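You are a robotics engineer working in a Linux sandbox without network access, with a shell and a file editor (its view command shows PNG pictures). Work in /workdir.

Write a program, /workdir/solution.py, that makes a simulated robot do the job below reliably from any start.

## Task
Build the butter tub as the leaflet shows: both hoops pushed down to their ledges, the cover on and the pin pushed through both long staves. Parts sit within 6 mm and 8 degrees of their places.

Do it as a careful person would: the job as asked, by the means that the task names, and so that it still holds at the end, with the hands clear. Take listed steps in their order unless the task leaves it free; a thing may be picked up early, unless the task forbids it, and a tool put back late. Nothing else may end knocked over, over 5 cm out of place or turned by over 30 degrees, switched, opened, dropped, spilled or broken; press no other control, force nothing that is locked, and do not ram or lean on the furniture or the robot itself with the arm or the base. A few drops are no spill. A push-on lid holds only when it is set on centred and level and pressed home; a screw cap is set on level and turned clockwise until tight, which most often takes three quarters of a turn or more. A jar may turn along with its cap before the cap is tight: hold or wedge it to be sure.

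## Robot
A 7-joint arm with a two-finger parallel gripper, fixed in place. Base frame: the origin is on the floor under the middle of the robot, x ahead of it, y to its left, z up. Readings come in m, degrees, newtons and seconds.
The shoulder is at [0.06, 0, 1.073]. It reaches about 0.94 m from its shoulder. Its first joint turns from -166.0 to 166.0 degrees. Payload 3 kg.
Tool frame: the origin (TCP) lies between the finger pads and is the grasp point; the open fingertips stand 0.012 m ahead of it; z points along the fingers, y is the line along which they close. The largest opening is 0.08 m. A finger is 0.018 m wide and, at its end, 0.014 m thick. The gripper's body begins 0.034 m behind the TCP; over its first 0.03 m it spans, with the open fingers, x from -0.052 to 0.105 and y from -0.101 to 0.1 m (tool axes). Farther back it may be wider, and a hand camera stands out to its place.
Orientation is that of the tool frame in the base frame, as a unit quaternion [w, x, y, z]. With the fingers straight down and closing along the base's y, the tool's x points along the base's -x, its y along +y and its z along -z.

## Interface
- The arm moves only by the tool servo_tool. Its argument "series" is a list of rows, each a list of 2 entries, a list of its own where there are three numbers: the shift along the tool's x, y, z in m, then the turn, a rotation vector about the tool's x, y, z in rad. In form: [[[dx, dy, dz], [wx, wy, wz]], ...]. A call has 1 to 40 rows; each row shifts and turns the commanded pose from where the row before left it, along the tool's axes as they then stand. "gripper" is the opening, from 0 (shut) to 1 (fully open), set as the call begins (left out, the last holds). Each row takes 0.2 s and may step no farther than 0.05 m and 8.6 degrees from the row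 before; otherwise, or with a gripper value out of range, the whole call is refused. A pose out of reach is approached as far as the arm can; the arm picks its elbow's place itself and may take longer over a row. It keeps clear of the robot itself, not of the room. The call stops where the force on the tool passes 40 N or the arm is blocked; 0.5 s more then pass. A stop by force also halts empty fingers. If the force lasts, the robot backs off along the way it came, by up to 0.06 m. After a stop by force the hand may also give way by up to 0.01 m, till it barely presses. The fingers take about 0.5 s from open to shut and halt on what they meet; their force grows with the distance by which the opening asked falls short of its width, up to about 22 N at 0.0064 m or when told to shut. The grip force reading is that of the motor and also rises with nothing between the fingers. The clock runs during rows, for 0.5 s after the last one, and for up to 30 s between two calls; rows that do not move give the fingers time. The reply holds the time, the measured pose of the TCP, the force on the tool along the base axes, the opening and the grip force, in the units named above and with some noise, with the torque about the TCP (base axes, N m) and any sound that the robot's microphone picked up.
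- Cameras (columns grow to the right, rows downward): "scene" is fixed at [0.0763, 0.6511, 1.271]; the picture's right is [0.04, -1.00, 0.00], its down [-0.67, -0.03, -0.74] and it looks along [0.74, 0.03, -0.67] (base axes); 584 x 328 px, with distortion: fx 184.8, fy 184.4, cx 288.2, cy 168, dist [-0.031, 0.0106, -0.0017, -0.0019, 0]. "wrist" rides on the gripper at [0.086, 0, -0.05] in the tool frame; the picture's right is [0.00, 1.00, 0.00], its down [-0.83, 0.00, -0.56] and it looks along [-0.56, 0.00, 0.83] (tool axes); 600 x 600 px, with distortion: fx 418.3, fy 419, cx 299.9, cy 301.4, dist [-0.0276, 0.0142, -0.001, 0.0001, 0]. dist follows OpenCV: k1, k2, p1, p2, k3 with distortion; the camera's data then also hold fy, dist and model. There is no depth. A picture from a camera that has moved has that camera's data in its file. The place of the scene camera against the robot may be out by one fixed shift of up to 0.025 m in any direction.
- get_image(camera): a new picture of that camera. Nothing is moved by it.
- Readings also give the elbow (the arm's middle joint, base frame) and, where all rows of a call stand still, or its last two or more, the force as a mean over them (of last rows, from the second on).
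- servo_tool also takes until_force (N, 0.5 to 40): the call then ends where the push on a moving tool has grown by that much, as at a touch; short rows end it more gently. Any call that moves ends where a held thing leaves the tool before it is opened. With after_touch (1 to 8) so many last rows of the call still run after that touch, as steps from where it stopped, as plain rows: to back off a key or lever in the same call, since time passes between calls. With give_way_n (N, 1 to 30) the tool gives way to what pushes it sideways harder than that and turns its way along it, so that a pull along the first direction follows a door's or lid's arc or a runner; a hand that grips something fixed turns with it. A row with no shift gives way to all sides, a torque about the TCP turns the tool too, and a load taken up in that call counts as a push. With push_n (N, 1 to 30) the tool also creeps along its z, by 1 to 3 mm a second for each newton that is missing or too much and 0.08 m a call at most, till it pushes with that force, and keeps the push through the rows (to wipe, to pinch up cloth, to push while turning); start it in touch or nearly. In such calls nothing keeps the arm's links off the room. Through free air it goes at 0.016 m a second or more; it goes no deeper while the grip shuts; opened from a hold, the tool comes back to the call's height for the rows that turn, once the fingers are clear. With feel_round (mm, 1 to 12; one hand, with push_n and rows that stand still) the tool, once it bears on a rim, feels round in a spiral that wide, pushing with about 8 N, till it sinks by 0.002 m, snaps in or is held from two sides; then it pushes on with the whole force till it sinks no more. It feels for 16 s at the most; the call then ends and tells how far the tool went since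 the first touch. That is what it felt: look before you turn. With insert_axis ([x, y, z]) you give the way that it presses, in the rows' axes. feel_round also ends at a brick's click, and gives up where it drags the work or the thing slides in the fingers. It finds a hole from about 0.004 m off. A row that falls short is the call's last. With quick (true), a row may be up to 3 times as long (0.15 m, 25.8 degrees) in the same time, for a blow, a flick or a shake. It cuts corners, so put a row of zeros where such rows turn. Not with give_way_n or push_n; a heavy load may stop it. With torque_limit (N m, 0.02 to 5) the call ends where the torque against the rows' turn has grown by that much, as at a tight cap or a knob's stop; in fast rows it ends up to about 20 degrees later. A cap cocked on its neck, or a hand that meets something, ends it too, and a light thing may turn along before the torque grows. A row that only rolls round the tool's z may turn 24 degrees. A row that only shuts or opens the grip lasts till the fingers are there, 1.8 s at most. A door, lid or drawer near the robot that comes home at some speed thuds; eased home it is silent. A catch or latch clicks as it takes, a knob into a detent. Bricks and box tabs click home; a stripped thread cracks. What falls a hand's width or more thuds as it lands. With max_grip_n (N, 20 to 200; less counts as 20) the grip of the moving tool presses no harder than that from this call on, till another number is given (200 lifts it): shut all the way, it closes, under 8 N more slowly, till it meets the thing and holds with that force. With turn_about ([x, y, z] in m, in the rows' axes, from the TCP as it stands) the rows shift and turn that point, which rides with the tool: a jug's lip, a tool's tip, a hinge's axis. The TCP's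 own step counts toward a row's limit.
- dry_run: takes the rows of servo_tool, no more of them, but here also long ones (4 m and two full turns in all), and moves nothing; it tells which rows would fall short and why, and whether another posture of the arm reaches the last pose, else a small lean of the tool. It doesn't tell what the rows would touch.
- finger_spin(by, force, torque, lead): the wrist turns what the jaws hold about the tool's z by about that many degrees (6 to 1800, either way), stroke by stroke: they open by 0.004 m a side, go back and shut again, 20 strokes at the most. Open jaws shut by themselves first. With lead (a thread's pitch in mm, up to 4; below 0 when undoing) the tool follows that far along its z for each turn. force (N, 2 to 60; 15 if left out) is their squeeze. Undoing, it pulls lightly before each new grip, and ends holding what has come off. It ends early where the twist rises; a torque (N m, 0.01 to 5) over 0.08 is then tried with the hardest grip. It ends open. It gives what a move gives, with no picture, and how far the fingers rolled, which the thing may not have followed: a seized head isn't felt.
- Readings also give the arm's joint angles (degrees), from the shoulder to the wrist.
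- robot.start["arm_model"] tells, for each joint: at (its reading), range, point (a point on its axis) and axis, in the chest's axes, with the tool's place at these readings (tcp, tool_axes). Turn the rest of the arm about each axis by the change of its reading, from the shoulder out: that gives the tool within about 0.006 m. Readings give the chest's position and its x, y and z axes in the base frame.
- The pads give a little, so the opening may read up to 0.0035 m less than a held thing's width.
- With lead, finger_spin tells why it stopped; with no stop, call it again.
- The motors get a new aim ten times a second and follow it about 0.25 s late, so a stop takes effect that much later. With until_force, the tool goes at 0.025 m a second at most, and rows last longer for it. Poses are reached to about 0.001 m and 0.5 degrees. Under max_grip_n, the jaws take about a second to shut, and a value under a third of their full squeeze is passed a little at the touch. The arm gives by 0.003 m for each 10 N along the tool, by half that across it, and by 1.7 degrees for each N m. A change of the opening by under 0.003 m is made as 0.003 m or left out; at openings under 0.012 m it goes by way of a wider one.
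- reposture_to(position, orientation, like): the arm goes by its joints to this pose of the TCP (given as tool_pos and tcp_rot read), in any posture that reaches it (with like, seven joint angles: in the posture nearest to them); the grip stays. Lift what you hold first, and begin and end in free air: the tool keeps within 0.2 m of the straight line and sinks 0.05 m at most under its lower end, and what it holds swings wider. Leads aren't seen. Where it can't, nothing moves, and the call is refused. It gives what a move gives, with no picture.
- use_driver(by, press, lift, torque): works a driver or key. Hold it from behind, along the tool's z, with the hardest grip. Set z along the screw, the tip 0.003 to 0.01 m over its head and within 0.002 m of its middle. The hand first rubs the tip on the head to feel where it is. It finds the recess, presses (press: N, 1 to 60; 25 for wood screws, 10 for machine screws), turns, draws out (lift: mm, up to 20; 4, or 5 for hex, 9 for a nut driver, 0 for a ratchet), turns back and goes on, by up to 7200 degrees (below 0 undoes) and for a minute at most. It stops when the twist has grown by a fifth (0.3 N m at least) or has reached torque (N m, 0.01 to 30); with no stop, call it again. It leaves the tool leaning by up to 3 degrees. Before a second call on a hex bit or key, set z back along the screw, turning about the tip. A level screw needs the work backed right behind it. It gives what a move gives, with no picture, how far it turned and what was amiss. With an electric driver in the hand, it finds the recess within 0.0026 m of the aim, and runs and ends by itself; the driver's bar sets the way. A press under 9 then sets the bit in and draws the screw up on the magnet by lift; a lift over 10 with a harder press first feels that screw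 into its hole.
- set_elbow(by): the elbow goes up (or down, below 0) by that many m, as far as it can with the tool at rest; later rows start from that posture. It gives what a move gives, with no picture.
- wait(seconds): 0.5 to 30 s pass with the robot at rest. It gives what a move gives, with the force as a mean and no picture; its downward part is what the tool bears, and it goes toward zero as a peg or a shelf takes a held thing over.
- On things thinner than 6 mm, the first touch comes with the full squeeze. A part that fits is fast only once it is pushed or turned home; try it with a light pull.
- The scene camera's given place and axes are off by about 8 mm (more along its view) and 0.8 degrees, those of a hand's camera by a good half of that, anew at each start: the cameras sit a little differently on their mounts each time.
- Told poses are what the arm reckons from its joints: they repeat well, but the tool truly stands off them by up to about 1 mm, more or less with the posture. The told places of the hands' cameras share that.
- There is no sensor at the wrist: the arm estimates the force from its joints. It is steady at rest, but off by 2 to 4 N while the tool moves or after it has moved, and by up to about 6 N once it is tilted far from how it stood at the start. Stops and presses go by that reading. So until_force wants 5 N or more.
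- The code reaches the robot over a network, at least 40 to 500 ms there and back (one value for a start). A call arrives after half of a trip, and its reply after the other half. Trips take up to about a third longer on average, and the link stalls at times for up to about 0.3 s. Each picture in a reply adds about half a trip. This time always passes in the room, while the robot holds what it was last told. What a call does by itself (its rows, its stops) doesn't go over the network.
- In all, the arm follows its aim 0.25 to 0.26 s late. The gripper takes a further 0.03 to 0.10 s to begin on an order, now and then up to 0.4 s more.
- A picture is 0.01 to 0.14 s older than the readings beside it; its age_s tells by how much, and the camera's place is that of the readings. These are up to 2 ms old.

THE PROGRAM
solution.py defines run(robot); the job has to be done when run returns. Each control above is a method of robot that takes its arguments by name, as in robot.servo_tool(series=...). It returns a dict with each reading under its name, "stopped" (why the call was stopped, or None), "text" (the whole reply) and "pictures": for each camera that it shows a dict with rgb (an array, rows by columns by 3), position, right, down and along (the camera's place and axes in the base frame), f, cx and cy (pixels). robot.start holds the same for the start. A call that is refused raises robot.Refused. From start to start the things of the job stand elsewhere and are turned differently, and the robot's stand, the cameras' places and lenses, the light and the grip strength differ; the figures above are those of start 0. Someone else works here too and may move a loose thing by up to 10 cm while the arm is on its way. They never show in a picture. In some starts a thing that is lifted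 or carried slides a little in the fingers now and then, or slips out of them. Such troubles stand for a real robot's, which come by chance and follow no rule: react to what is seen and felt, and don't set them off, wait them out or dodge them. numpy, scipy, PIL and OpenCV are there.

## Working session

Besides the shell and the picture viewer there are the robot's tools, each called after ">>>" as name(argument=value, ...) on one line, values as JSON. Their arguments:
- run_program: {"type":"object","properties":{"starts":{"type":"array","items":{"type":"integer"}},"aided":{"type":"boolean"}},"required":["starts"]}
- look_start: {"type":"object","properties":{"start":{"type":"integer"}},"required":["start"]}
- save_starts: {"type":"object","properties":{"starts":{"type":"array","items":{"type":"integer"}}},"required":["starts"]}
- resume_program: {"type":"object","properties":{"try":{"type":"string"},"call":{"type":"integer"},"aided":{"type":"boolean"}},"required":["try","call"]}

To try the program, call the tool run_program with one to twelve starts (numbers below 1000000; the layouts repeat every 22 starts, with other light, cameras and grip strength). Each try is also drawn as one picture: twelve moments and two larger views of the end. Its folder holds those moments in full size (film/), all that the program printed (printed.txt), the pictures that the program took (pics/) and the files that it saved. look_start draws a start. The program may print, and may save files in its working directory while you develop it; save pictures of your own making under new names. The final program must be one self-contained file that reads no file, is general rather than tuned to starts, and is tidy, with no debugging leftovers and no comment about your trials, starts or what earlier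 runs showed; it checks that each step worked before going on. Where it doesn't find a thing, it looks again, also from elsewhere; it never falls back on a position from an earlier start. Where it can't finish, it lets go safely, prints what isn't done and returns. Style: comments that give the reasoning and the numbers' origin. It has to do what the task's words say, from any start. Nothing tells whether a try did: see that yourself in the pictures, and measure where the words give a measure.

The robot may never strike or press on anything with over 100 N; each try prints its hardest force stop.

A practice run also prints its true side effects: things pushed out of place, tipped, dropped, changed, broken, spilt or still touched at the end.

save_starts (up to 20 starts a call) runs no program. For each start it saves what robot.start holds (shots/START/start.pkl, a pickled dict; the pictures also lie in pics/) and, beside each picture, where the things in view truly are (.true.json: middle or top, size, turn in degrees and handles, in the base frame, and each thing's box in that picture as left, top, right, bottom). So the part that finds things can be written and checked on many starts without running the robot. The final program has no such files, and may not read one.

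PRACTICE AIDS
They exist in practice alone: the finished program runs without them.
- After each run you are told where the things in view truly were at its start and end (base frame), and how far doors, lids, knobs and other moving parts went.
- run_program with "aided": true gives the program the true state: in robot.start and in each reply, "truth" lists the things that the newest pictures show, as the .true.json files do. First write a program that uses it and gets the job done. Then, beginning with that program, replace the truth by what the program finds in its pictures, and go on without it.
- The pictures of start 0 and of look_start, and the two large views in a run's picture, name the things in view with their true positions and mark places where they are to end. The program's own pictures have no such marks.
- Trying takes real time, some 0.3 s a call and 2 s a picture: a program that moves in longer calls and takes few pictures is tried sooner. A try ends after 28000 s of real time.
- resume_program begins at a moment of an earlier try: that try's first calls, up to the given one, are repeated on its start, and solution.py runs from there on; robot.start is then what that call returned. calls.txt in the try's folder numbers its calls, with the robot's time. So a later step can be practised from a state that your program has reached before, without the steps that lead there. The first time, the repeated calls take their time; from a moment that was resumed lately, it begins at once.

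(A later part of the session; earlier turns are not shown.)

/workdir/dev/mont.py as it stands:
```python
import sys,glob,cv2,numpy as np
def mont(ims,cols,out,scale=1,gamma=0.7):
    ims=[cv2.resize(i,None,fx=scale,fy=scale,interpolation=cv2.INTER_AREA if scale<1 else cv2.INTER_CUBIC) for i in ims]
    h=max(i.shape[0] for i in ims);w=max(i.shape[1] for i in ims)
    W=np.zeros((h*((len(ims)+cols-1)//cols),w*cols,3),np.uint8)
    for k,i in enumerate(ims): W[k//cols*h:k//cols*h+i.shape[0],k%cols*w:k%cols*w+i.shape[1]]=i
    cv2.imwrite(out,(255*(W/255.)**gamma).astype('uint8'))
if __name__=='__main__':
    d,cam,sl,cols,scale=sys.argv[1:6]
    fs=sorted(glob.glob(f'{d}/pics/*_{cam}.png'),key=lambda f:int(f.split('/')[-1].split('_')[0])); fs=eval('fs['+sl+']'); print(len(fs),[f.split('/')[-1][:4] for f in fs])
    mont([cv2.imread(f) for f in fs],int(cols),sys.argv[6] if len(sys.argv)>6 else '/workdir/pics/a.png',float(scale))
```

```bash
cd /workdir/dev; cat src/50_finding.py
```

```text
# ------------------------------------------------------------------ finding the parts


def level_grid(middle, half, cell, z):
    ticks = np.arange(-half, half, cell)
    x, y = np.meshgrid(ticks + middle[0], ticks + middle[1])
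    return np.dstack([x, y, np.full_like(x, z)]).astype(np.float32)


def peaks(image, count, apart_cells=9):
    """The highest local maxima as (row, column) pairs."""
    rows, columns = np.nonzero(image >= cv2.dilate(image, np.ones((apart_cells, apart_cells))))
    order = np.argsort(-image[rows, columns])[:count]
    return list(zip(rows[order], columns[order]))


def spot_tub(view):
    """The best match in one picture of the bottom's pale floor within its dark groove, at any distance."""
    ticks = np.arange(-18, 19) * 4.0
    r, a = np.hypot(ticks, ticks[:, None]), np.arctan2(ticks[:, None], ticks)
    sector = np.floor(a / (np.pi / 3)) % 6
    light = np.log(view.colour[..., 0] + 5)
    found = []
    for depth in 0.2 * 1.06 ** np.arange(23):
        ahead = view.eye + depth * view.T[:3, 2] / max(-view.T[2, 2], 0.5)
        grid = level_grid(ahead, 1.1 * depth, 4 * MM, view.eye[2] - depth)
        flat = view.sample(view.pixels(grid), light)
        steps = []
        for k in range(6):
            floor, groove = (sector == k) & (r < 50) & (r > 30), (sector == k) & (r > 57) & (r < 65)
            steps.append(cv2.filter2D(flat, -1, floor / floor.sum() - groove / groove.sum()))
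        # The weakest sector is left out: a stave may hide it.
        contrast = np.sort(steps, 0)[1:4].mean(0) * view.shows(grid)
        found += [(contrast[cell], grid[cell]) for cell in peaks(contrast, 2)]
    found.sort(key=lambda f: -f[0])
    floors = [rate(fit(Part(FLOOR, pose(rot(2, yaw), place - 26 * MM * UP)), [view], reaches=(10, 8, 5, 3, 2),
                       stiffness=LEVEL / 25), [view]) for _, place in found[:5] for yaw in (0, 12 * DEG, 24 * DEG)]
    best = max(floors, key=lambda floor: floor.gain)
    tub = fit(Part(BOTTOM, best.T), [view], reaches=(2, 2), stiffness=LEVEL / 25)
    tub.score = best.score
    return tub


def nearest_turn(T, like, period):
    """A symmetric part's pose, turned about its z by whole periods to lie nearest to another."""
    angle = heading(T[:3, :3].T @ like[:3, 0])
    return T @ pose(rot(2, np.round(angle / period) * period))


def lay(shape, top, views, middle, half, heights, yaws, count, without=NO_BOXES, cell=2.5 * MM):
    """Likely poses of a level part: its edges at the height top are correlated with the pictures' edges."""
    on_top = (np.abs(shape.points[:, 2] - top) < MM) & (np.abs(shape.along[:, 2]) < 0.1)
    found = []
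    for z in heights:
        grid = level_grid(middle, half, cell, z + top)
        field = np.zeros((2,) + grid.shape[:2], np.float32)
        looks = np.ones(grid.shape[:2], np.float32)
        for view in views:
            edges = view.broad_edges(without)
            for k in range(4):
                value, shown = view.evidence(grid, level_dir(k * np.pi / 4), edges)
                field[k % 2] += value if k < 2 else -value
            looks += shown
        field /= looks
        for yaw in yaws:
            xy = np.round(shape.points[on_top] @ rot(2, yaw).T / cell).astype(int)[:, :2]
            reach = np.abs(xy).max()
            angle = 2 * (heading(shape.along[on_top]) + yaw)
            match = 0
            for plane, wave in zip(field, (np.cos(angle), np.sin(angle))):
                kernel = np.zeros((2 * reach + 1,) * 2, np.float32)
                np.add.at(kernel, (xy[:, 1] + reach, xy[:, 0] + reach), wave)
                match = match + cv2.filter2D(plane, -1, kernel, borderType=cv2.BORDER_CONSTANT)
            found += [(match[c], pose(rot(2, yaw), grid[c] - top * UP)) for c in peaks(match, count)]
    found.sort(key=lambda f: -f[0])
    parts = []
    for _, T in found:
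        if len(parts) < count and all(np.any(np.greater(apart(T, p.T), (0.012, 20 * DEG))) for p in parts):
            parts.append(Part(shape, T))
    return parts


def showing(views, point, most=10):
    """The views that have the point in the picture, the nearest first."""
    return sorted((v for v in views if v.shows(point)), key=lambda v: norm(v.eye - point))[:most]


def space_lines(views, floor, ceiling):
    """Straight edges in space (n, 2, 3): segments paired across two views and borne out by the others."""
    f = np.linspace(0.08, 0.92, 7)[:, None]
    rays = [view.rays(view.segments) for view in views]
    planes = [unit(np.cross(r[:, 0], r[:, 1])) for r in rays]
    lines, merits = [np.zeros((0, 2, 3))], [np.zeros(0)]
    for a, view in enumerate(views):
        others = sorted((b for b, v in enumerate(views) if norm(v.eye - view.eye) > 0.03),
                        key=lambda b: norm(views[b].eye - view.eye))[:7]
        source, ends = [np.zeros(0, int)], [np.zeros((0, 2, 3))]
        for b in others[:5]:
            slant = rays[a] @ planes[b].T
            depth = planes[b] @ (views[b].eye - view.eye) / np.where(np.abs(slant) < 1e-9, 1e-9, slant)
            z = view.eye[2] + depth * rays[a][..., 2:]
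            i, j = np.nonzero(((z > floor) & (z < ceiling) & (depth > 0.08)).all(1)
                              & (np.abs(planes[a] @ planes[b].T) < np.cos(7 * DEG)))
            P = view.eye + depth[i, :, j, None] * rays[a][i]
            start, way = views[b].segments[j, 0], views[b].segments[j, 1] - views[b].segments[j, 0]
            s = dot(views[b].pixels(P) - start[:, None], way[:, None]) / dot(way, way)[:, None]
            shared = np.minimum(s[:, 1], 1) - np.maximum(s[:, 0], 0)
            keep = shared > 0.4 * np.maximum(1, s[:, 1] - s[:, 0])
            source.append(i[keep])
            ends.append(P[keep])
        source, ends = np.concatenate(source), np.concatenate(ends)
        way = ends[:, 1:] - ends[:, :1]
        points = ends[:, :1] + f * way
        found = np.zeros(len(ends))
        looks = np.zeros(len(ends))
        for b in others:
            value, shown = views[b].evidence(points, way)
            found += np.clip(value, 0, 1).mean(1) ** 2
            looks += shown.mean(1)
        # One of the views is the pair's own, so it proves nothing.
        merit = (found - 0.8) / np.maximum(looks - 1, min(2, len(views) - 2))
        order = np.argsort(-merit)
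        best = order[np.unique(source[order], return_index=True)[1]]
        best = best[merit[best] > 0.3]
        lines.append(ends[best])
        merits.append(merit[best])
    return merged(np.concatenate(lines), np.concatenate(merits))


def merged(lines, merits):
    """Drop lines that lie along a better one; gives the rest, and how many stand behind each."""
    length = norm(lines[:, 1] - lines[:, 0], axis=1)
    left, kept, votes = np.ones(len(lines), bool), [], []
    for k in np.argsort(-merits * np.sqrt(length)):
        if left[k]:
            offset = lines - lines[k].mean(0)
            s = offset @ unit(lines[k, 1] - lines[k, 0])
            same = left & ((dot(offset, offset) - s * s < (2.5 * MM) ** 2) & (np.abs(s) < length[k] / 2 + 0.012)).all(1)
            left &= ~same
            kept.append(k)
            votes.append(same.sum())
    return lines[kept], np.array(votes, int)


def rough_scores(shape, poses, fields):
    """A quick score for many poses: the mean evidence at a few of the edge points that face the cameras."""
    i = shape.sparse
    normals, offsets = shape.normals[i], dot(shape.normals[i], shape.points[i, None])
    out = []
    for T in np.array_split(poses.astype(np.float32), len(poses) // 1500 + 1):
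        turn = np.swapaxes(T[:, :3, :3], 1, 2)
        points, along = np.float32(shape.points[i]) @ turn + T[:, None, :3, 3], np.float32(shape.along[i]) @ turn
        found = total = 0
        for view, field in fields:
            eye = dot(turn, (view.eye - T[:, :3, 3])[:, None])
            facing = (eye @ normals[:, 0].T > offsets[:, 0]) | (eye @ normals[:, 1].T > offsets[:, 1])
            value, shown = view.evidence(points, along, field)
            found += np.minimum(value, 1) * facing
            total += facing * (0.25 + 0.75 * shown)
        # A guess that merely runs along one strong line must not pass for a part: its weakest region counts double.
        shares = found @ shape.regions / (total @ shape.regions + 1)
        out.append(0.6 * shares.mean(1) + 0.4 * shares.min(1))
    return np.concatenate(out)


def poses_along(shape, line, floor):
    """Poses that lay one of the shape's straight edges along a line in space, in all turns about it."""
    length = norm(line[1] - line[0])
    along = unit(line[1] - line[0])
    frame = pose(axes(along, UP if abs(along[2]) < 0.9 else (1, 0, 0)), line.mean(0))
    poses = [np.zeros((0, 4, 4))]
    for start, end, turns in shape.anchors:
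        spare = norm(end - start) - length
        if -8 * MM < spare < max(1.2 * length, 0.015):
            rolls = frame @ pose(rot(2, np.arange(turns) * 2 * np.pi / turns))
            for sign in (1, -1):
                for slide in (0,) if spare < 7 * MM else (-spare / 2, spare / 2):
                    own = pose(axes(sign * (end - start), (1, 0.01, 0)), (start + end) / 2 + slide * unit(end - start))
                    poses.append(rolls @ inv(own))
    poses = np.concatenate(poses)
    low = apply(poses, shape.points[shape.sparse])[..., 2].min(1) - floor
    return poses[(low > -7 * MM) & (low < 0.05)]


def climb(shape, poses, fields):
    """Improve rough poses by small steps along and about each of their own axes."""
    scores = rough_scores(shape, poses, fields)
    for size in (2.5, 2.5, 1.5, 1.5, 1):
        steps = np.concatenate([np.eye(6), -np.eye(6)]) * size * MM * [1, 1, 1, 18, 18, 50]
        moves = np.array([nudged(np.eye(4), shape.middle, step) for step in steps])
        trial = rough_scores(shape, (poses[:, None] @ moves).reshape(-1, 4, 4), fields).reshape(-1, 12)
        # Try all the helpful steps at once as well.
        helps = (trial[:, :6] > np.maximum(scores[:, None], trial[:, 6:])) * 1.0 - (trial[:, 6:] > np.maximum(scores[:, None], trial[:, :6]))
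        R = from_rotvec(helps @ steps[:6, 3:])
        joint = poses @ pose(R, shape.middle - R @ shape.middle + helps @ steps[:6, :3])
        options = np.concatenate([poses[:, None] @ moves, joint[:, None], poses[:, None]], 1)
        trial = np.c_[trial, rough_scores(shape, joint, fields), scores]
        poses, scores = options[np.arange(len(poses)), trial.argmax(1)], trial.max(1)
    return poses, scores


def upright_edges(fields, grid, count=25):
    """Places on a level grid above which the pictures show an upright edge.

    A standing stave is seen end on from above, so its sides seldom give long segments.
    """
    found = looks = 0
    for height in np.linspace(0.03, 0.12, 6):
        for view, field in fields.items():
            value, shown = view.evidence(grid + np.float32(height * UP), UP, field)
            found, looks = found + np.minimum(value, 1), looks + shown
    return [grid[cell] for cell in peaks(np.float32(found / (looks + 12)), count, 7)]


def poses_standing(shape, foot, heights):
    """Poses of a stave that stands with one of its sides at this place."""
    turns = pose(rot(2, np.arange(36) * 10 * DEG))
    return np.concatenate([pose(p=(*foot[:2], z)) @ turns @ pose(p=(-4 * MM, side * 0.019, 0))
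                           for z in heights for side in (-1, 1)])


def rough_guesses(shape, seeds, fields):
    """Parts with rough scores, from the best few poses of each seed (an array of poses)."""
    groups = {}
    for poses in filter(len, seeds):
        near = showing(fields, apply(poses, shape.middle[None])[:, 0].mean(0), 7)
        if len(near) > 1:
            scores = rough_scores(shape, poses, [(view, fields[view]) for view in near[:5]])
            groups.setdefault(frozenset(near), []).append(poses[np.argsort(-scores)[:4]])
    guesses = []
    for near, poses in groups.items():
        for T, score in zip(*climb(shape, np.concatenate(poses), [(view, fields[view]) for view in near])):
            guesses.append(Part(shape, T, score))
    return guesses


HALF_TURNS = (np.eye(3), rot(0, np.pi), rot(2, np.pi), rot(1, np.pi))


def turned_staves(shape, middle):
    """The four ways in which a stave may fill the same slab; middle is the pose of the slab's middle."""
    return [Part(shape, middle @ pose(R) @ pose(p=(-4.5 * MM, 0, -shape.height / 2))) for R in HALF_TURNS]


def slab(stave):
    return stave.T @ pose(p=(4.5 * MM, 0, stave.shape.height / 2))


def best_turn(stave, views, cover):
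    """Fit all four ways of lying. The best one comes back, with its lead over the next as a share."""
    rivals = [rate(fit(p, views, cover, (4, 3, 2, 2)), views, cover) for p in turned_staves(stave.shape, slab(stave))]
    rivals.sort(key=lambda p: -p.gain)
    rivals[0].lead = (rivals[0].gain - rivals[1].gain) / max(rivals[0].gain, 100)
    return rivals[0]


def clash(part, others, depth=2.5 * MM):
    """Whether the part would reach into one of the others."""
    fixed = solid(others)
    return len(fixed) > 0 and gaps(placed(part.T, part.shape.core), fixed).min() < -depth


def find_board(tub, views):
    """The board lies under the tub, square with one of the floor's ten flats, unless the tub was moved."""
    turns = np.arange(10) * 36 * DEG
    for guess in (lambda: [Part(BOARD, tub.T @ pose(rot(2, turn))) for turn in turns],
                  lambda: lay(BOARD, RACK_HEIGHT * MM, views, tub.middle, 0.5, [tub.T[2, 3]], np.arange(180) * 2 * DEG, 12)):
        boards = [rate(fit(board, views, reaches=(5, 4, 3, 2, 2), stiffness=LEVEL), views) for board in guess()]
        board = max(boards, key=lambda b: b.gain)
        if board.score > 0.35:
            return board
    return None


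def unexplained(lines, parts, within=3 * MM):
    """Which lines do not run along or within one of the parts."""
    if not len(lines) or not parts:
        return np.ones(len(lines), bool)
    points = lines[:, :1] + np.linspace(0.1, 0.9, 5)[:, None] * (lines[:, 1:] - lines[:, :1])
    return (point_gaps(points.reshape(-1, 3), boxes_of(parts)).min(1).reshape(-1, 5) > within).mean(1) > 0.3


def find_staves(lines, views, known, floor, grid, wanted):
    """Up to so many staves that the known parts leave unexplained; those found first may hide the later ones."""
    staves = []
    lines = lines[(norm(lines[:, 1] - lines[:, 0], axis=1) > 0.022) & (lines[..., 2].max(1) > floor + 3 * MM)]
    tried = []
    for attempt in range(4):
        lines = lines[unexplained(lines, known + staves, 2.5 * MM)]
        taken = grown(boxes_of([p for p in known + staves if p.shape is not BOARD]), 1.5 * MM)
        fields = {view: view.broad_edges(taken) for view in views}
        feet = upright_edges(fields, grid) if attempt else []
        guesses = []
        for shape in (SHORT, LONG):
            seeds = [poses_along(shape, line, floor) for line in lines]
            seeds += [poses_standing(shape, foot, (floor, floor + BOARD_THICKNESS)) for foot in feet]
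            guesses += rough_guesses(shape, seeds, fields)
        count, misses = len(staves), 0
        for guess in sorted(guesses, key=lambda g: -g.score):
            if guess.score < 0.15 or misses >= (25 if attempt else 3) or len(staves) >= wanted:
                break
            if clash(guess, known + staves) or any(same_slab(guess, p, 6 * MM, 15 * DEG) for p in tried):
                continue
            start, stave = Part(guess.shape, guess.T), settle(guess, views, known + staves)
            if stave:
                staves.append(stave)
            else:
                misses += 1
                tried += [start] * (attempt > 0)
        if len(staves) >= wanted or (attempt and len(staves) == count):
            break
    return staves


def plain_face(stave, views, cover):
    """How much edge, and what hue, the views show on the stave's broad faces, away from its own edges."""
    y, z = np.meshgrid((-9, -3, 3, 9), [h for h in np.r_[14:46:6, 63:90:6, 106:146:6] if h * MM < stave.shape.height - 0.01])
    busy, colours = [], []
    for view in views:
        facing = unit(apply(inv(stave.T), view.eye) - stave.shape.middle)[0]
        if abs(facing) > 0.55:
            x = (facing > 0) * np.where(z < 53, 14, np.where(z < 96, 11, 8))
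            points = apply(stave.T, np.c_[x.ravel(), y.ravel(), z.ravel()] * MM)
            u = view.pixels(points[view.shows(points) & ~hidden(view.eye, points, cover)])
            busy.append(view.lookup(view.gradient[0], u) > 3.5 * view.grain)
            colours.append(view.lookup(view.colour, u))
    if sum(map(len, busy)) < 20:
        return 0.0, np.ones(3)
    return np.concatenate(busy).mean(), np.median(np.concatenate(colours), 0)


def find_leaflet(lines, board):
    """The leaflet's stand as a part with one box: its page is the sloping plane that holds the most line length."""
    floor = board.T[2, 3] - BOARD_THICKNESS
    lines = lines[(apply(inv(board.T), lines.mean(1))[:, 1] > 0.12) & (lines[..., 2].mean(1) > floor + 0.015)]
    length = norm(lines[:, 1] - lines[:, 0], axis=1)
    best, most = None, 0.5
    for yaw in np.arange(-40, 41, 1.0) * DEG:
        for slope in np.arange(14, 47, 2.0) * DEG:
            R = board.T[:3, :3] @ rot(2, yaw) @ rot(0, -slope)
            depth = lines @ R[:, 1]
            on = np.abs(depth[:, 0] - depth[:, 1]) < 4 * MM
            near = np.abs(depth[on, 0] - depth[on, :1]) < 3 * MM
            if on.any() and (near @ length[on]).max() > most:
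                most = (near @ length[on]).max()
                best = R, lines[on][near[(near @ length[on]).argmax()]].reshape(-1, 3) @ R
    if best is None:
        return None
    R, on = best
    # An A3 page, 420 by 297 mm: what has not been seen of its width may lie on either side.
    left, right = on[:, 0].min() / MM, on[:, 0].max() / MM
    depth = np.median(on[:, 1])
    foot = (floor - R[2, 1] * depth) / R[2, 2] / MM
    page = box((min(left, right - 420) - 8, max(right, left + 420) + 8), (depth / MM - 5, depth / MM + 150), (foot - 20, foot + 310))
    return Part(Shape("leaflet", [outline(rectangle((0, 10), (0, 10)), 0)], [page], [page]), pose(R))


def settle(guess, views, others):
    """The stave that a guess comes to, of whichever kind and way of lying fits best; None if the fit is poor."""
    near = showing(views, guess.middle, 7)
    if len(near) < 2:
        return None
    cover = near_boxes(guess, near, solid(others))
    if rate(fit(guess, near, cover, (4, 3, 2)), near, cover).score < 0.35:
        return None
    stave = best_turn(guess, near, cover)
    # The other kind shares one end with it.
    kind = LONG if stave.shape is SHORT else SHORT
    for end in (0, stave.shape.height - kind.height):
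        other = rate(fit(Part(kind, stave.T @ pose(p=(0, 0, end))), near, cover, (3, 2)), near, cover)
        if other.gain > 0.6 * stave.gain:
            stave = max(stave, best_turn(other, near, cover), key=lambda p: p.gain)
    stave.face = plain_face(stave, near, cover)
    return stave if stave.score > 0.48 and stave.lead > 0.1 and stave.face[0] < 0.25 and not clash(stave, others, 1.5 * MM) else None


def same_slab(a, b, distance, angle):
    A, B = slab(a), slab(b)
    return (a.shape is b.shape and norm(A[:3, 3] - B[:3, 3]) < distance
            and np.abs(dot(A[:3, :3].T, B[:3, :3].T)).min() > np.cos(angle))


def solid(parts):
    """The boxes within the parts: what lies behind them is hidden for certain."""
    return np.concatenate([NO_BOXES] + [placed(p.T, p.shape.core) for p in parts])


def best_of(guesses, views, others, reaches=(7, 5, 3, 2, 2)):
    """Fit the guesses; the best one that is well borne out and takes no other part's room, or None."""
    found = []
    for guess in guesses:
        near = showing(views, guess.middle, 6)
        if len(near) > 1 and not clash(guess, others, 6 * MM):
            cover = near_boxes(guess, near, solid(others))
            if rate(fit(guess, near, cover, reaches), near, cover).score > 0.4 and not clash(guess, others):
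                found.append(guess)
    return max(found, key=lambda p: p.score, default=None)


def find_flat(shape, views, others, middle, half, floor):
    """A hoop or the cover, lying on the table, on the board, or across the board's edge."""
    yaws = np.arange(18) * 10 * DEG if shape is COVER else [0]
    taken = boxes_of([p for p in others if p.shape is not BOARD])
    guesses = lay(shape, 17 * MM, views, middle, half, floor + np.array([2, 10, 18]) * MM, yaws, 5, taken)
    if shape is COVER:
        # Tipped onto its rim, the cover leans by some 12 degrees.
        tips = [nudged(np.eye(4), shape.middle, np.r_[0, 0, 0, 10 * DEG * level_dir(k * np.pi / 3)]) for k in range(6)]
        guesses += [Part(shape, guess.T @ tip) for guess in guesses[:2] for tip in tips]
    return best_of(guesses, views, others)


def find_pin(lines, views, others, floor):
    """The pin: a rod beside one of the unexplained lines, slid along it to where its outline and head fit."""
    lines = lines[(norm(lines[:, 1] - lines[:, 0], axis=1) > 0.03) & unexplained(lines, others, MM)]
    fields = {view: view.broad_edges(solid([p for p in others if p.shape is not BOARD])) for view in views}
    guesses = []
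    for line in lines[lines[..., 2].min(1) < floor + 0.06]:
        near = showing(views, line.mean(0), 5)
        along = unit(line[1] - line[0])
        if len(near) < 2 or abs(along[2]) > 0.8:
            continue
        side = unit(np.cross(along, UP))
        tips = line.mean(0) + np.array([-5, 0, 5])[:, None, None] * MM * side - np.arange(10, 150, 3)[:, None] * MM * along
        poses = np.concatenate([pose(axes(along, side), tips.reshape(-1, 3)),
                                pose(axes(-along, side), 2 * line.mean(0) - tips.reshape(-1, 3))])
        found = total = 0
        for view in near:
            # The outline of a rod lies beside its axis as the eye sees it.
            across = unit(np.cross(along, view.eye - line.mean(0)))
            spine = apply(poses, np.outer([8, 30, 55, 80, 105, 135, 150, 158, 166, 0, 171], UP) * MM)
            widths = np.array([5] * 6 + [9.9] * 3 + [0, 0])[:, None] * MM
            for sign in (-1, 1):
                value, shown = view.evidence(spine + sign * widths * across, np.where(widths > 0, along, across), fields[view])
                found, total = found + np.minimum(value, 1).sum(1), total + (0.25 + 0.75 * shown).sum(1)
        guesses.append(Part(PIN, poses[(found / total).argmax()], (found / total).max()))
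    guesses.sort(key=lambda g: -g.score)
    return best_of([g for g in guesses if not clash(g, others, 4 * MM)][:12], views, others, (4, 3, 2, 2))
```

```bash
cd /workdir/dev; cat src/60_motion.py src/70_scene.py src/80_handling.py; cat lib.py
```

```text
# ------------------------------------------------------------------ moving the arm


class Trouble(Exception):
    """A step did not go as planned; the caller looks again and tries anew."""


class Arm:
    """The robot's controls in terms of poses in the base frame."""

    def __init__(self, robot):
        self.robot = robot
        self.mount = Mount()
        self.note(robot.start)

    def note(self, reply):
        w, x, y, z = reply["tcp_rot"]
        self.T = pose(Rotation.from_quat([x, y, z, w]).as_matrix(), reply["tool_pos"])
        self.q = np.array(reply["joint angles"]) * DEG
        self.opening = reply["finger_gap"]
        self.force = np.array(reply.get("mean force", reply["force"]))
        self.stopped = reply["stopped"]

    def call(self, control, **arguments):
        try:
            self.note(getattr(self.robot, control)(**arguments))
        except self.robot.Refused as refusal:
            raise Trouble(f"{control} was refused: {refusal}") from refusal

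    def servo(self, *goals, step=0.04, turn=8 * DEG, rest=0, **options):
        """Straight ways from goal to goal, in rows of 0.2 s, and so many rows at rest after them."""
        rows, here = [], self.T
        for goal in goals:
            for T in between(here, goal, step, turn):
                move = inv(here) @ T
                rows.append([move[:3, 3].tolist(), to_rotvec(move[:3, :3]).tolist()])
                here = T
        rows += [[[0.0] * 3, [0.0] * 3]] * rest
        for first in range(0, len(rows), 40):
            self.call("servo_tool", series=rows[first:first + 40], **options)
            if self.stopped:
                break

    def grip(self, opening, **options):
        self.servo(rest=1, gripper=float(np.clip(opening / FULL_OPENING, 0, 1)), **options)

    def swing(self, q):
        """Go by the joints. Pieces of 80 degrees at most keep the tool on the way that was checked."""
        start = self.q
        pieces = int(np.ceil(np.abs((q - start) * [1, 1, 1, 1, 1, 1, 0.5]).max() / (80 * DEG)))
        for k in range(1, pieces + 1):
            via = start + (q - start) * k / pieces
            T = tool_pose(via)
            x, y, z, w = Rotation.from_matrix(T[:3, :3]).as_quat().tolist()
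            self.call("reposture_to", position=T[:3, 3].tolist(), orientation=[w, x, y, z],
                      like=(via / DEG).tolist())
            if self.stopped:
                raise Trouble(f"the arm was stopped on its way: {self.stopped}")

    def picture(self):
        return View(self.robot.get_image(camera="wrist")["pictures"]["wrist"], self.mount, self.opening)


def room_on_way(q, tool, obstacles, far=0.03):
    """The least gap of the tool's boxes and the wrist's links over a run of postures."""
    boxes = np.concatenate([placed(tool_pose(q), tool), link_boxes(q)], -3)
    return gaps(boxes, obstacles, far).min()


def joint_line(a, b):
    n = int(np.ceil(np.abs(b - a).max() / (4 * DEG))) + 2
    return np.linspace(a, b, n)


def straight_way(q, goal, tool, obstacles, margin):
    """The postures of a straight servo move if it keeps the margin, or the gap it starts with; else None."""
    way = follow(q, between(tool_pose(q), goal, 0.02, 8 * DEG))
    if way is None:
        return None
    margin = min(margin, room_on_way(q, tool, obstacles) - 0.5 * MM, room_on_way(way[-1], tool, obstacles) - 0.5 * MM)
    return way if room_on_way(way, tool, obstacles) >= margin else None


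def ways_up(q, tool, obstacles):
    """Postures that a straight move up from q reaches, lowest first; far out it also draws the hand in."""
    T = tool_pose(q)
    inward = unit((SHOULDER - T[:3, 3]) * [1, 1, 0])
    found = [q]
    for rise in (0.05, 0.1, 0.16, 0.22, 0.3):
        for pull in (0, 0.35, 0.8, -0.4):
            way = straight_way(q, shifted(T, rise * (UP + pull * inward)), tool, obstacles, 0.01)
            if way is not None:
                found.append(way[-1])
                break
    return found


def route(start, goal, tool, obstacles):
    """A clear way between two postures: [] for a straight move, else the postures between which to swing."""
    way = straight_way(start, tool_pose(goal), tool, obstacles, 0.02)
    if way is not None and np.abs(way[-1] - goal)[3:].max() < 8 * DEG:
        return []
    ups, downs = ways_up(start, tool, obstacles), ways_up(goal, tool, obstacles)
    pairs = sorted(((i, j) for i in range(len(ups)) for j in range(len(downs))), key=sum)
    for i, j in pairs:
        if room_on_way(joint_line(ups[i], downs[j]), tool, obstacles, 0.05) > 0.035:
            return [ups[i], downs[j]]
    # Failing that, swing by way of a posture with the hand high, level and drawn in.
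    for i, j in pairs[::-1][:4]:
        high = np.array([(start[0] + goal[0]) / 2, -10 * DEG, 0, 95 * DEG, 0, 95 * DEG, (start[6] + goal[6]) / 2])
        line = np.concatenate([joint_line(ups[i], high), joint_line(high, downs[j])])
        if room_on_way(line, tool, obstacles, 0.05) > 0.025:
            return [ups[i], high, downs[j]]
    return None


def travel(arm, q, goal, tool, obstacles):
    """Bring the tool to the goal pose in about the posture q."""
    stops = route(arm.q, q, tool, obstacles)
    if stops is None:
        raise Trouble("no clear way for the arm")
    if stops:
        if np.abs(stops[0] - arm.q).max() > 1e-6:
            arm.servo(tool_pose(stops[0]))
        for stop in stops[1:]:
            if not arm.stopped:
                arm.swing(stop)
    if not arm.stopped and np.any(np.greater(apart(arm.T, goal), (1.5 * MM, 1 * DEG))):
        arm.servo(goal)
    if arm.stopped or apart(arm.T, goal)[0] > 6 * MM:
        raise Trouble(f"the arm did not get there: {arm.stopped}")


def viewpoints(arm, eye, target, tool, obstacles, rolls=None):
    """Postures that put the camera at the eye, looking at the target, the nearest first."""
    look = unit(target - eye)
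    base = axes(look, np.cross(eye - SHOULDER, UP))
    found = []
    for roll in np.arange(-180, 180, 20) * DEG if rolls is None else rolls:
        T = pose(base @ rot(2, roll), eye) @ inv(CAMERA)
        q = postures(T)
        if len(q):
            cost = posture_cost(q) + 0.5 * np.abs((q - arm.q) * [1, 1, 1, 1, 1, 1, 0.6]).max(1)
            found.append((cost.min(), q[cost.argmin()], T))
    found.sort(key=lambda f: f[0])
    return (f for f in found if room_on_way(f[1], tool, obstacles) > 0.02)


def look(arm, eye, target, obstacles, rolls=None):
    """Take a picture from about this eye: nearer the robot or higher where it has to be. None if there is no way."""
    tool = hand_boxes(arm.opening)
    inward = unit((SHOULDER - eye) * [1, 1, 0])
    for pull, rise in ((0, 0), (0, 0.04), (0.05, 0), (0.05, 0.06), (0.1, 0), (0.1, 0.1), (0.16, 0.03), (0.24, 0.03)):
        for _, (_, q, T) in zip(range(2), viewpoints(arm, eye + pull * inward + rise * UP, target, tool, obstacles, rolls)):
            try:
                travel(arm, q, T, tool, obstacles)
            except Trouble:
                continue
            # A picture may be 0.14 s older than its readings, so the hand has to be at rest.
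            arm.servo(rest=1)
            return arm.picture()
    return None


# ------------------------------------------------------------------ what stands where

KIT = {LONG: 2, SHORT: 8, LIGHT_HOOP: 1, DARK_HOOP: 1, COVER: 1, PIN: 1}
STAVES = (LONG, SHORT)


def below(z):
    return np.array([box((-2000, 2000), (-2000, 2000), (z / MM - 300, z / MM))])


def out_from_shoulder(points):
    return norm((points - SHOULDER)[..., :2], axis=-1)


class Scene:
    """The parts as last seen, and the ways to look at them."""

    def __init__(self, arm):
        self.arm = arm
        self.tub = self.board = self.leaflet = None
        self.loose = []             # parts that lie about
        self.built = {}             # parts in their places, by the place's name
        self.clutter = NO_BOXES     # whatever else stands up from the table
        self.views = []             # pictures taken since the hand last touched anything
        # Till the table is known, the hand keeps above the height at which it started.
        self.unknown = below(min(arm.T[2, 3] - 0.04, SHOULDER[2] - 0.06))

    @property
    def floor(self):
        return self.tub.T[2, 3] - BOARD_THICKNESS

    def parts(self, *without):
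        fixtures = [p for p in (self.tub, self.board, self.leaflet) if p]
        return [p for p in fixtures + self.loose + list(self.built.values()) if p not in without]

    def obstacles(self, *without):
        table = below(self.floor) if self.board else NO_BOXES
        return np.concatenate([ROBOT_BULK, table, self.unknown, self.clutter, boxes_of(self.parts(*without))])

    def missing(self, shape):
        return KIT[shape] - sum(p.shape is shape for p in self.parts())

    def on_board(self, *point):
        return apply(self.board.T, point)

    def look(self, eye, target, rolls=None):
        view = look(self.arm, eye, target, self.obstacles(), rolls)
        if view:
            self.views.append(view)
        return view

    def find_tub(self):
        """Sweep the hand camera round from on high till it shows the tub's bottom."""
        tub = spot_tub(self.arm.picture())
        self.arm.servo(shifted(self.arm.T, max(0.03, SHOULDER[2] + 0.02 - self.arm.T[2, 3]) * UP))
        for reach, azimuth in [(r, a * DEG) for r in (0.55, 0.35, 0.75) for a in (20, 60, 100, -20, -60, -100)]:
            if tub.score > 0.55:
                break
            way = level_dir(azimuth)
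            view = self.look(SHOULDER + 0.75 * reach * way + 0.16 * UP, SHOULDER + reach * way - 0.35 * UP)
            tub = spot_tub(view) if view else tub
        if tub.score <= 0.55:
            raise Trouble("the tub's bottom is not to be seen")
        self.tub = tub

    def find_board(self):
        """See the tub from several sides, which also shows how the camera sits on its mount; then find the board."""
        tub, mount = self.tub, self.arm.mount
        # The leaflet on its stand is the tallest thing near the work, at 0.26 m.
        self.unknown = below(tub.T[2, 3] + 0.265)
        inward = heading(SHOULDER - tub.middle)
        sightings = []
        for side, lean, roll in ((0, 0.17, 0), (75, 0.15, 70), (-75, 0.15, -70), (0, 0.01, 130), (0, 0.06, -130)):
            eye = tub.middle + lean * level_dir(inward + side * DEG) + 0.35 * UP
            view = self.look(eye, tub.middle, (roll + np.array([0, -25, 25, -50, 50])) * DEG)
            own = view and spot_tub(view)
            if own and own.score > 0.5 and norm(own.middle - tub.middle) < 0.15:
                own.T = nearest_turn(own.T, (sightings[0][2] if sightings else own).T, 36 * DEG)
                sightings.append((0, view, own))
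        if len(sightings) < 3:
            raise Trouble("the tub's bottom is not to be seen from enough sides")
        tub.T = sightings[0][2].T
        calibrate(mount, [tub], sightings)
        self.views = [view for _, view, _ in sightings]
        self.board = find_board(tub, self.views)
        if not self.board:
            raise Trouble("the board is not to be seen")
        tub.T = nearest_turn(tub.T, self.board.T, 36 * DEG)

    def recalibrate(self, views):
        """Many views of the racks and the tub fix the camera's mount to a few tenths of a millimetre."""
        for reaches in ((10, 7, 4, 2), (5, 3, 2)):
            parts = [self.tub, self.board]
            sightings = [(k, view, rate(fit(Part(p.shape, p.T), [view], reaches=reaches, stiffness=LEVEL / 4), [view]))
                         for k, p in enumerate(parts) for view in views]
            calibrate(self.arm.mount, parts, [s for s in sightings if s[2].score > 0.3])

    def scan(self, stations):
        for eye, target in stations:
            self.look(self.on_board(*eye), self.on_board(*target))

    def survey(self):
        """Look over the whole board and find the kit's parts and all that stands about."""
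        self.find_tub()
        self.find_board()
        self.scan([((x, -0.08, 0.39), (0.9 * x, 0.16, 0.03)) for x in (0.0, 0.15, 0.3, 0.45)]
                  + [((x, -0.24, 0.37), (x + 0.03, -0.06, 0)) for x in (0.44, 0.28, 0.12)])
        self.recalibrate(self.views)
        self.leaflet = find_leaflet(space_lines(self.views, self.floor, self.floor + 0.3)[0], self.board)
        if self.leaflet:
            self.unknown = below(self.floor + 0.2)      # a long stave may stand anywhere
        self.scan(STAVE_STATIONS)
        self.recalibrate(self.views)
        self.search(self.views)
        self.unknown = NO_BOXES

    def search(self, views):
        """Find the missing parts in these views; what else stands up in them is kept as clutter."""
        lines, votes = space_lines(views, self.floor - 4 * MM, self.floor + 0.3)
        near = (np.abs(apply(inv(self.board.T), lines.mean(1))[:, :2] - (-0.05, 0)) < (0.7, 0.35)).all(1)
        lines, votes = lines[near], votes[near]
        for shape in (LIGHT_HOOP, DARK_HOOP, COVER):
            if self.missing(shape):
                for x in (0.3, -0.3):
                    part = find_flat(shape, views, self.parts(), self.on_board(x, 0, 0), 0.38, self.floor)
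                    if part:
                        self.loose.append(part)
                        break
        wanted = self.missing(LONG) + self.missing(SHORT)
        if wanted > 0:
            x, y = np.meshgrid(np.arange(-0.66, 0.36, 0.003), np.arange(-0.26, 0.26, 0.003))
            grid = np.float32(apply(self.board.T, np.dstack([x, y, 0 * x])))
            self.loose += find_staves(lines, views, self.parts(), self.floor, grid, wanted)
        if self.missing(PIN):
            self.loose += filter(None, [find_pin(lines, views, self.parts(), self.floor)])
        odd = (votes >= 3) & (lines[..., 2].max(1) > self.floor + 0.025) & unexplained(lines, self.parts(), 6 * MM)
        self.clutter = np.concatenate([NO_BOXES] + [post(line, self.floor) for line in lines[odd]])

    def inspect(self, part, count=2, distance=0.22):
        """Take close pictures of a part from sides that show much of it and lie well apart."""
        ways = np.array([np.cos(e) * level_dir(a) + np.sin(e) * UP
                         for e in (48 * DEG, 68 * DEG) for a in np.arange(10) * 36 * DEG])
        eyes = part.middle + distance * ways
        points, cover = apply(part.T, part.shape.points[::4]), boxes_of(self.parts(part, self.board, self.tub))
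        merit = np.array([1 - hidden(eye, points, cover).mean() for eye in eyes])
        merit += 0.4 * np.abs(ways @ part.T[:3, 0]) * (part.shape in STAVES) - 8 * np.maximum(0, out_from_shoulder(eyes) - 0.7)
        views = []
        for _ in range(count + 3):
            spread = np.min([angle_between(ways, v.eye - part.middle) for v in views] + [np.full(len(ways), 45 * DEG)], 0)
            k = np.argmax(merit + 1.5 * spread - 0.4 * norm(eyes - self.arm.T[:3, 3], axis=1))
            merit[k] = -np.inf
            views += filter(None, [self.look(eyes[k], part.middle)])
            if len(views) == count:
                break
        return views

    def refit(self, part, views, reaches=(5, 3, 2, 2), stiffness=LOOSE):
        """A copy of the part fitted to the views, with the other parts in the way."""
        cover = near_boxes(part, views, solid(self.parts(part)))
        return rate(fit(Part(part.shape, part.T), views, cover, reaches, stiffness), views, cover)


def post(line, floor):
    """A box from the table up to a line in space."""
    way = (line[1] - line[0]) * [1, 1, 0]
    half = norm(way) / 2 / MM + 3
    return placed(pose(rot(2, heading(way)), (*line.mean(0)[:2], floor)),
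                  np.array([box((-half, half), (-3, 3), (0, (line[:, 2].max() - floor) / MM + 2))]))


# Eye and target in the board's frame: slanting views from the front and along the racks, which show standing
# staves, and views from above. Neighbours are some 0.13 m apart, so that each place is in five or more of them.
STAVE_STATIONS = ([((x, -0.34, 0.31), (x - 0.02, -0.06, 0.02)) for x in (0.0, -0.14, -0.28, -0.42)]
                  + [((-0.58, -0.22, 0.33), (-0.42, -0.06, 0.02))]
                  + [((x, -0.1, 0.37), (x - 0.03, -0.04, 0)) for x in (-0.52, -0.39, -0.26, -0.13)]
                  + [((-0.06, 0.0, 0.3), (-0.28, 0.0, 0.02))]
                  + [((x, 0.06, 0.35), (x - 0.03, 0.05, 0)) for x in (-0.18, -0.31, -0.44)]
                  + [((-0.5, 0.0, 0.31), (-0.26, 0.0, 0.02))])
# ------------------------------------------------------------------ grasps, and plans to move a part

PLAY = 4.5 * MM         # room between each finger and the part as the hand comes in
RELEASE = 2.5 * MM      # the same as it lets go
FINGER_ROOM, BODY_ROOM = 1.2 * MM, 4 * MM


class Grasps:
    """Ways to hold a shape: tool poses in its frame, the width between the fingers, and what speaks against each."""

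    def __init__(self, T, width, cost):
        self.T, self.width, self.cost = np.asarray(T), np.asarray(width), np.asarray(cost, float)

    def __len__(self):
        return len(self.T)

    def __getitem__(self, which):
        return Grasps(self.T[which], self.width[which], self.cost[which])

    def hands(self, play):
        """The hand's boxes in the tool frame for each grasp."""
        spread = fingers(2.0) - fingers(0.0)
        spread = np.concatenate([spread, 0 * HAND])
        return hand_boxes(0.0) + spread * (self.width / 2 + play)[:, None, None, None]


def grasps_from(shape, table):
    """Grasps from rows of (TCP in mm, way in, closing line, width in mm, cost), with the camera on either side."""
    rows = [(pose(axes(way, side * np.cross(closing, way)), np.array(tcp) * MM), width * MM, cost)
            for tcp, way, closing, width, cost in table for side in (1, -1)]
    grasps = Grasps(*zip(*rows))
    return grasps[gaps(placed(grasps.T, HAND), shape.boxes).min(1) > 2.5 * MM]


def stave_grasps(shape):
    top = shape.height / MM
    table = []
    # By the edges: the pads close on the outer corners, best within one step of the stave's length.
    steps = [(32, 10.9, 42.1), (42, 10.9, 42.1), (68, 8, 40.2), (76, 8, 40.2), (85, 8, 40.2)]
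    for z, x, width in steps + [(z, 5.2, 38.4) for z in np.arange(top - 10, 106, -14)]:
        for angle in (0, 20, 35, 45, 52, 60, 68, 75, 82, 90, 100, 115):
            for side in (1, -1):
                way = np.array([side * np.sin(angle * DEG), 0, -np.cos(angle * DEG)])
                for short_by in (0, 4, 7, 9.5):
                    table.append(((x, 0, z) - short_by * way, way, (0, 1, 0), width,
                                  0.25 + 0.004 * short_by ** 2 + 0.004 * abs(z - 0.6 * top)))
    # By the faces: the outer pad has to cover the crown of the arc, so it may be 7.5 mm off at most.
    for z, width in [(top - 9, 8), (top - 3, 8), (top + 1, 8), (top - 16, 8), (76, 11), (32, 14)] + [(125, 8)] * (top > 150):
        for angle in (0, 6, 12, 20, 35, 50, 65, 78, 90, 110):
            for side in (1, -1) if angle else (1,):
                way = np.array([0, side * np.sin(angle * DEG), -np.cos(angle * DEG)])
                for y in (-7.5, -4, 0, 4, 7.5):
                    table.append(((width / 2, y, z), way, (1, 0, 0), width,
                                  0.004 * y * y + 0.004 * angle + 0.004 * abs(z - top + 9) + 0.15 * (z > top - 5)))
    return grasps_from(shape, table)


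def hoop_grasps(shape):
    """The wall is pinched by its upper part, so that the rest can go over the staves."""
    table = []
    for angle in np.arange(36) * 10 * DEG:
        out = level_dir(angle)
        for lean in (0, -20, 20, -35, 35):
            way = -np.cos(lean * DEG) * UP + np.sin(lean * DEG) * np.cross(UP, out)
            tip = shape.radius / MM * out + (9 + 9 * abs(np.sin(lean * DEG))) * UP
            table.append((tip - 12 * way, way, out, 5.1, 0.02 * abs(lean)))
    return grasps_from(shape, table)


def cover_grasps():
    table = []
    for x in (0, -12, 12, -24, 24):
        for lean in (0, -15, 15, -30, 30, -45, 45):
            for roll in (0, -20, 20):
                way = rot(1, lean * DEG) @ -UP
                tip = np.array([x, 0, 19.5 + 9 * abs(np.sin(lean * DEG))])
                table += [(tip - 12 * way, way, (0, 1, 0), 14.8, 0.01 * abs(x) + 0.015 * abs(lean))] * (roll == 0)
    return grasps_from(COVER, table)


GRASPS = {LONG: stave_grasps(LONG), SHORT: stave_grasps(SHORT), COVER: cover_grasps(),
          LIGHT_HOOP: hoop_grasps(LIGHT_HOOP), DARK_HOOP: hoop_grasps(DARK_HOOP)}


def hand_room(tools, hands, obstacles):
    """For each tool pose, how much more room than they need the fingers and the rest of the hand have."""
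    boxes = hands @ np.swapaxes(tools[:, None, :3, :3], -1, -2)
    boxes[..., 3, :] += tools[:, None, :3, 3]
    boxes[..., 4, :] = hands[..., 4, :]
    room = gaps(boxes, obstacles, 0.016)
    return np.minimum(room[:, :6].min(1) - FINGER_ROOM, (room[:, 6:].min(1) - BODY_ROOM) / 3)


def clear_grasps(grasps, T, play, obstacles):
    """For a part at T: each grasp's cost, infinite if the hand has no room, and the way by which it comes or goes."""
    tools, hands = T @ grasps.T, grasps.hands(play)
    room = np.where(tools[:, 2, 2] < 0.05, np.inf, -1.0)
    live = np.flatnonzero(room > 0)
    room[live] = hand_room(tools[live], hands[live], obstacles)
    ways = np.zeros((len(tools), 3))
    back = -tools[:, :3, 2]
    rising = unit(UP - tools[:, 2:3, 1] * tools[:, :3, 1])
    left = np.flatnonzero(room > 0)
    for way in (back, unit(back + rising), rising):
        along = np.full(len(left), np.inf)
        for distance in (0.008, 0.02, 0.035, STAND_OFF):
            along = np.minimum(along, hand_room(shifted(tools[left], distance * way[left]), hands[left], obstacles))
        ways[left[along > 0]] = STAND_OFF * way[left[along > 0]]
        room[left[along > 0]] = np.minimum(room[left], along)[along > 0]
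        left = left[along <= 0]
    room[left] = -1
    return np.where(room > 0, 0.6 * np.exp(-np.maximum(room, 0) / (1.5 * MM)), np.inf), ways


STAND_OFF = 0.055


def stance(T, offsets, obstacles):
    """A posture for the tool pose from which it can go straight by each offset: its cost, and the postures there."""
    options = postures(T)
    for q in options[::7][:4]:
        ways = [follow(q, between(T, shifted(T, offset), 0.025, 1)) for offset in offsets]
        if all(way is not None for way in ways) and gaps(link_boxes(np.concatenate([[q]] + ways)), obstacles).min() > 0.012:
            return posture_cost(q), [way[-1] for way in ways]
    return np.inf, None
import glob,json,os,sys,time,pickle
os.environ.setdefault('OMP_NUM_THREADS','1'); os.environ.setdefault('OPENBLAS_NUM_THREADS','1')
for _f in sorted(glob.glob('/workdir/dev/src/*.py')):
    exec(compile(open(_f).read(),_f,'exec'))
from mont import mont
np.set_printoptions(precision=4,suppress=True,linewidth=170)
SCANS=['007_start0','007_start7']+['008_start%d'%s for s in (111,112,113,114,115,119,120,121,123,128)]
def load(run,mount=None,opening=0.08,only=None):
    mount=mount or Mount(); out=[]
    for f in sorted(glob.glob(f'/workdir/runs/{run}/pics/*_wrist.png'),key=lambda f:int(f.split('/')[-1].split('_')[0])):
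        name=int(f.split('/')[-1].split('_')[0])
        if only is not None and name not in only: continue
        p=json.load(open(f[:-4]+'.json')); p['rgb']=cv2.imread(f)[...,::-1].copy(); v=View(p,mount,opening); v.name=name; out.append(v)
    return out
def truth(run): return json.load(open(f'/workdir/runs/{run}/truth.json'))
COLS=[(0,255,255),(255,255,0),(255,0,255),(0,255,0),(0,0,255),(255,128,0),(0,128,255),(255,255,255),(128,255,128),(255,128,128)]
def draw(view,parts,scale=1,centre=None,half=None,lines=(),cover=True,labels=False):
    if centre is None: o=np.zeros(2); size=view.size
    else: o=view.pixels(np.asarray(centre,float))-half; size=np.array([2*half,2*half])
    M=np.array([[scale,0,-o[0]*scale],[0,scale,-o[1]*scale]],float)
    im=cv2.warpAffine(view.rgb[...,::-1].copy(),M,tuple(int(x) for x in size*scale),flags=cv2.INTER_CUBIC)
    def seg(a,b,c):
        a,b=[np.clip((view.pixels(x)-o)*scale*16,-1e6,1e6).astype(int) for x in (a,b)]
        for p,q in zip(a,b): cv2.line(im,tuple(p.tolist()),tuple(q.tolist()),c,1,cv2.LINE_AA,4)
    for k,p in enumerate(parts):
        i=seen(p,view,boxes_of([q for q in parts if q is not p and q.shape not in (BOARD,BOTTOM)]) if cover else NO_BOXES); s=p.shape
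        d=s.along[i]*s.length[i,None]*0.3
        seg(apply(p.T,s.points[i]-d),apply(p.T,s.points[i]+d),COLS[k%10])
        if labels:
            u=(view.pixels(p.middle)-o)*scale
            if np.abs(u).max()<1e4: cv2.putText(im,str(k),(int(u[0]),int(u[1])),0,0.5,COLS[k%10],2)
    if len(lines): seg(lines[:,0],lines[:,1],(0,0,255))
    return im
def scan(r):
    off,tubT,bT,k=pickle.load(open(f'/workdir/runs/{r}/cal.pkl','rb')); m=Mount(); m.offset=off
    return load(r,m)[k:],Part(BOTTOM,tubT),Part(BOARD,bT)
def tcentre(p): return apply(p.T,(0.007,0,p.shape.height/2))
def compare(staves,T,verbose=True):
    T=[x for x in T if x['name'].endswith('stave')]; used=set(); out=[]
    for k,p in enumerate(staves):
        d=[norm(tcentre(p)-x['centre']) for x in T]; j=int(np.argmin(d)); x=T[j]
        tilt=np.degrees(np.arccos(p.T[2,2])); yaw=heading(p.T[:3,0])/DEG
        ok=d[j]<0.004 and x['name']==p.shape.name and abs(tilt-x['tilt'])<2.5
        if ok: used.add(j)
        out.append(f"{k}:{'ok' if ok else 'BAD'} {p.shape.name[0]} s{p.score:.2f} l{getattr(p,'lead',0):.2f} d{d[j]*1e3:.1f} t{tilt:.0f}/{x['tilt']}"+(f" g{p.gain:.0f} b{p.face[0]:.2f} c{p.face[1][0]:.0f},{p.face[1][1]/p.face[1][0]:.2f},{p.face[1][2]/p.face[1][0]:.2f}" if hasattr(p,'face') else ''))
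    if verbose: print('  ',' | '.join(out if verbose==2 else [o for o,p in zip(out,staves) if 'BAD' in o or p.score<0.62]))
    miss=[x for j,x in enumerate(T) if j not in used]
    print('   missed',[(x['name'][0],x['centre'],x['tilt']) for x in miss])
SH={s.name:s for s in (SHORT,LONG,LIGHT_HOOP,DARK_HOOP,COVER,PIN,BOTTOM,BOARD)}
def ref(r): return [Part(SH[n],T) for n,T in pickle.load(open(f'/workdir/runs/{r}/ref.pkl','rb'))]
def residuals(items,key):
    """items: (part, view, cover). key(point mm, along)->group; prints the shift of each group in the part's frame"""
    G={}
    for p,v,cov in items:
        f=matches(p,v,cov,3)
        if not f: continue
        i,P,n,off,cl,_=f; g=pull(v,P,n)@p.T[:3,:3]
        for k,gg,o,c in zip(i,g,off,cl):
            kk=key(p.shape.points[k]*1e3,p.shape.along[k])
            if kk is not None: G.setdefault(kk,[]).append(np.r_[gg,o,c])
    for k in sorted(G):
        A=np.array(G[k]); st,H=robust_step(A[:,:3]*1e-3,A[:,3],A[:,4],np.ones(3)*1,0.7)
        print(k,len(A),'clear %.2f'%A[:,4].mean(),st.round(2),'res %.2f'%np.median(np.abs(A[:,:3]*1e-3@st-A[:,3])[A[:,4]>0.5]) if (A[:,4]>0.5).any() else '')
def planim(b,lines=(),boxes=NO_BOXES,title='',k=430):
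    im=np.full((int(.85*k),int(1.4*k),3),255,np.uint8); Bi=inv(b.T)
    px=lambda P:(np.c_[(P[:,0]+.7)*k,(0.55-P[:,1])*k]).astype(np.int32)
    col=lambda z:tuple(int(c) for c in cv2.applyColorMap(np.uint8([[np.clip(z/0.27*255+15,0,255)]]),cv2.COLORMAP_JET)[0,0])
    for tips in sorted(corners(boxes),key=lambda t:t[:,2].max()):
        X=apply(Bi,tips); cv2.polylines(im,[cv2.convexHull(px(X))],True,col(X[:,2].max()),1)
    for l in lines:
        X=apply(Bi,l); u=px(X); cv2.line(im,tuple(u[0].tolist()),tuple(u[1].tolist()),col(X[:,2].mean()),1,cv2.LINE_AA)
    u=px(apply(Bi,SHOULDER[None]))[0]; cv2.circle(im,tuple(u.tolist()),int(.79*k),(200,200,200))
    cv2.putText(im,title,(5,15),0,0.5,(0,0,0)); cv2.rectangle(im,(0,0),(im.shape[1]-1,im.shape[0]-1),(0,0,0)); return im
```

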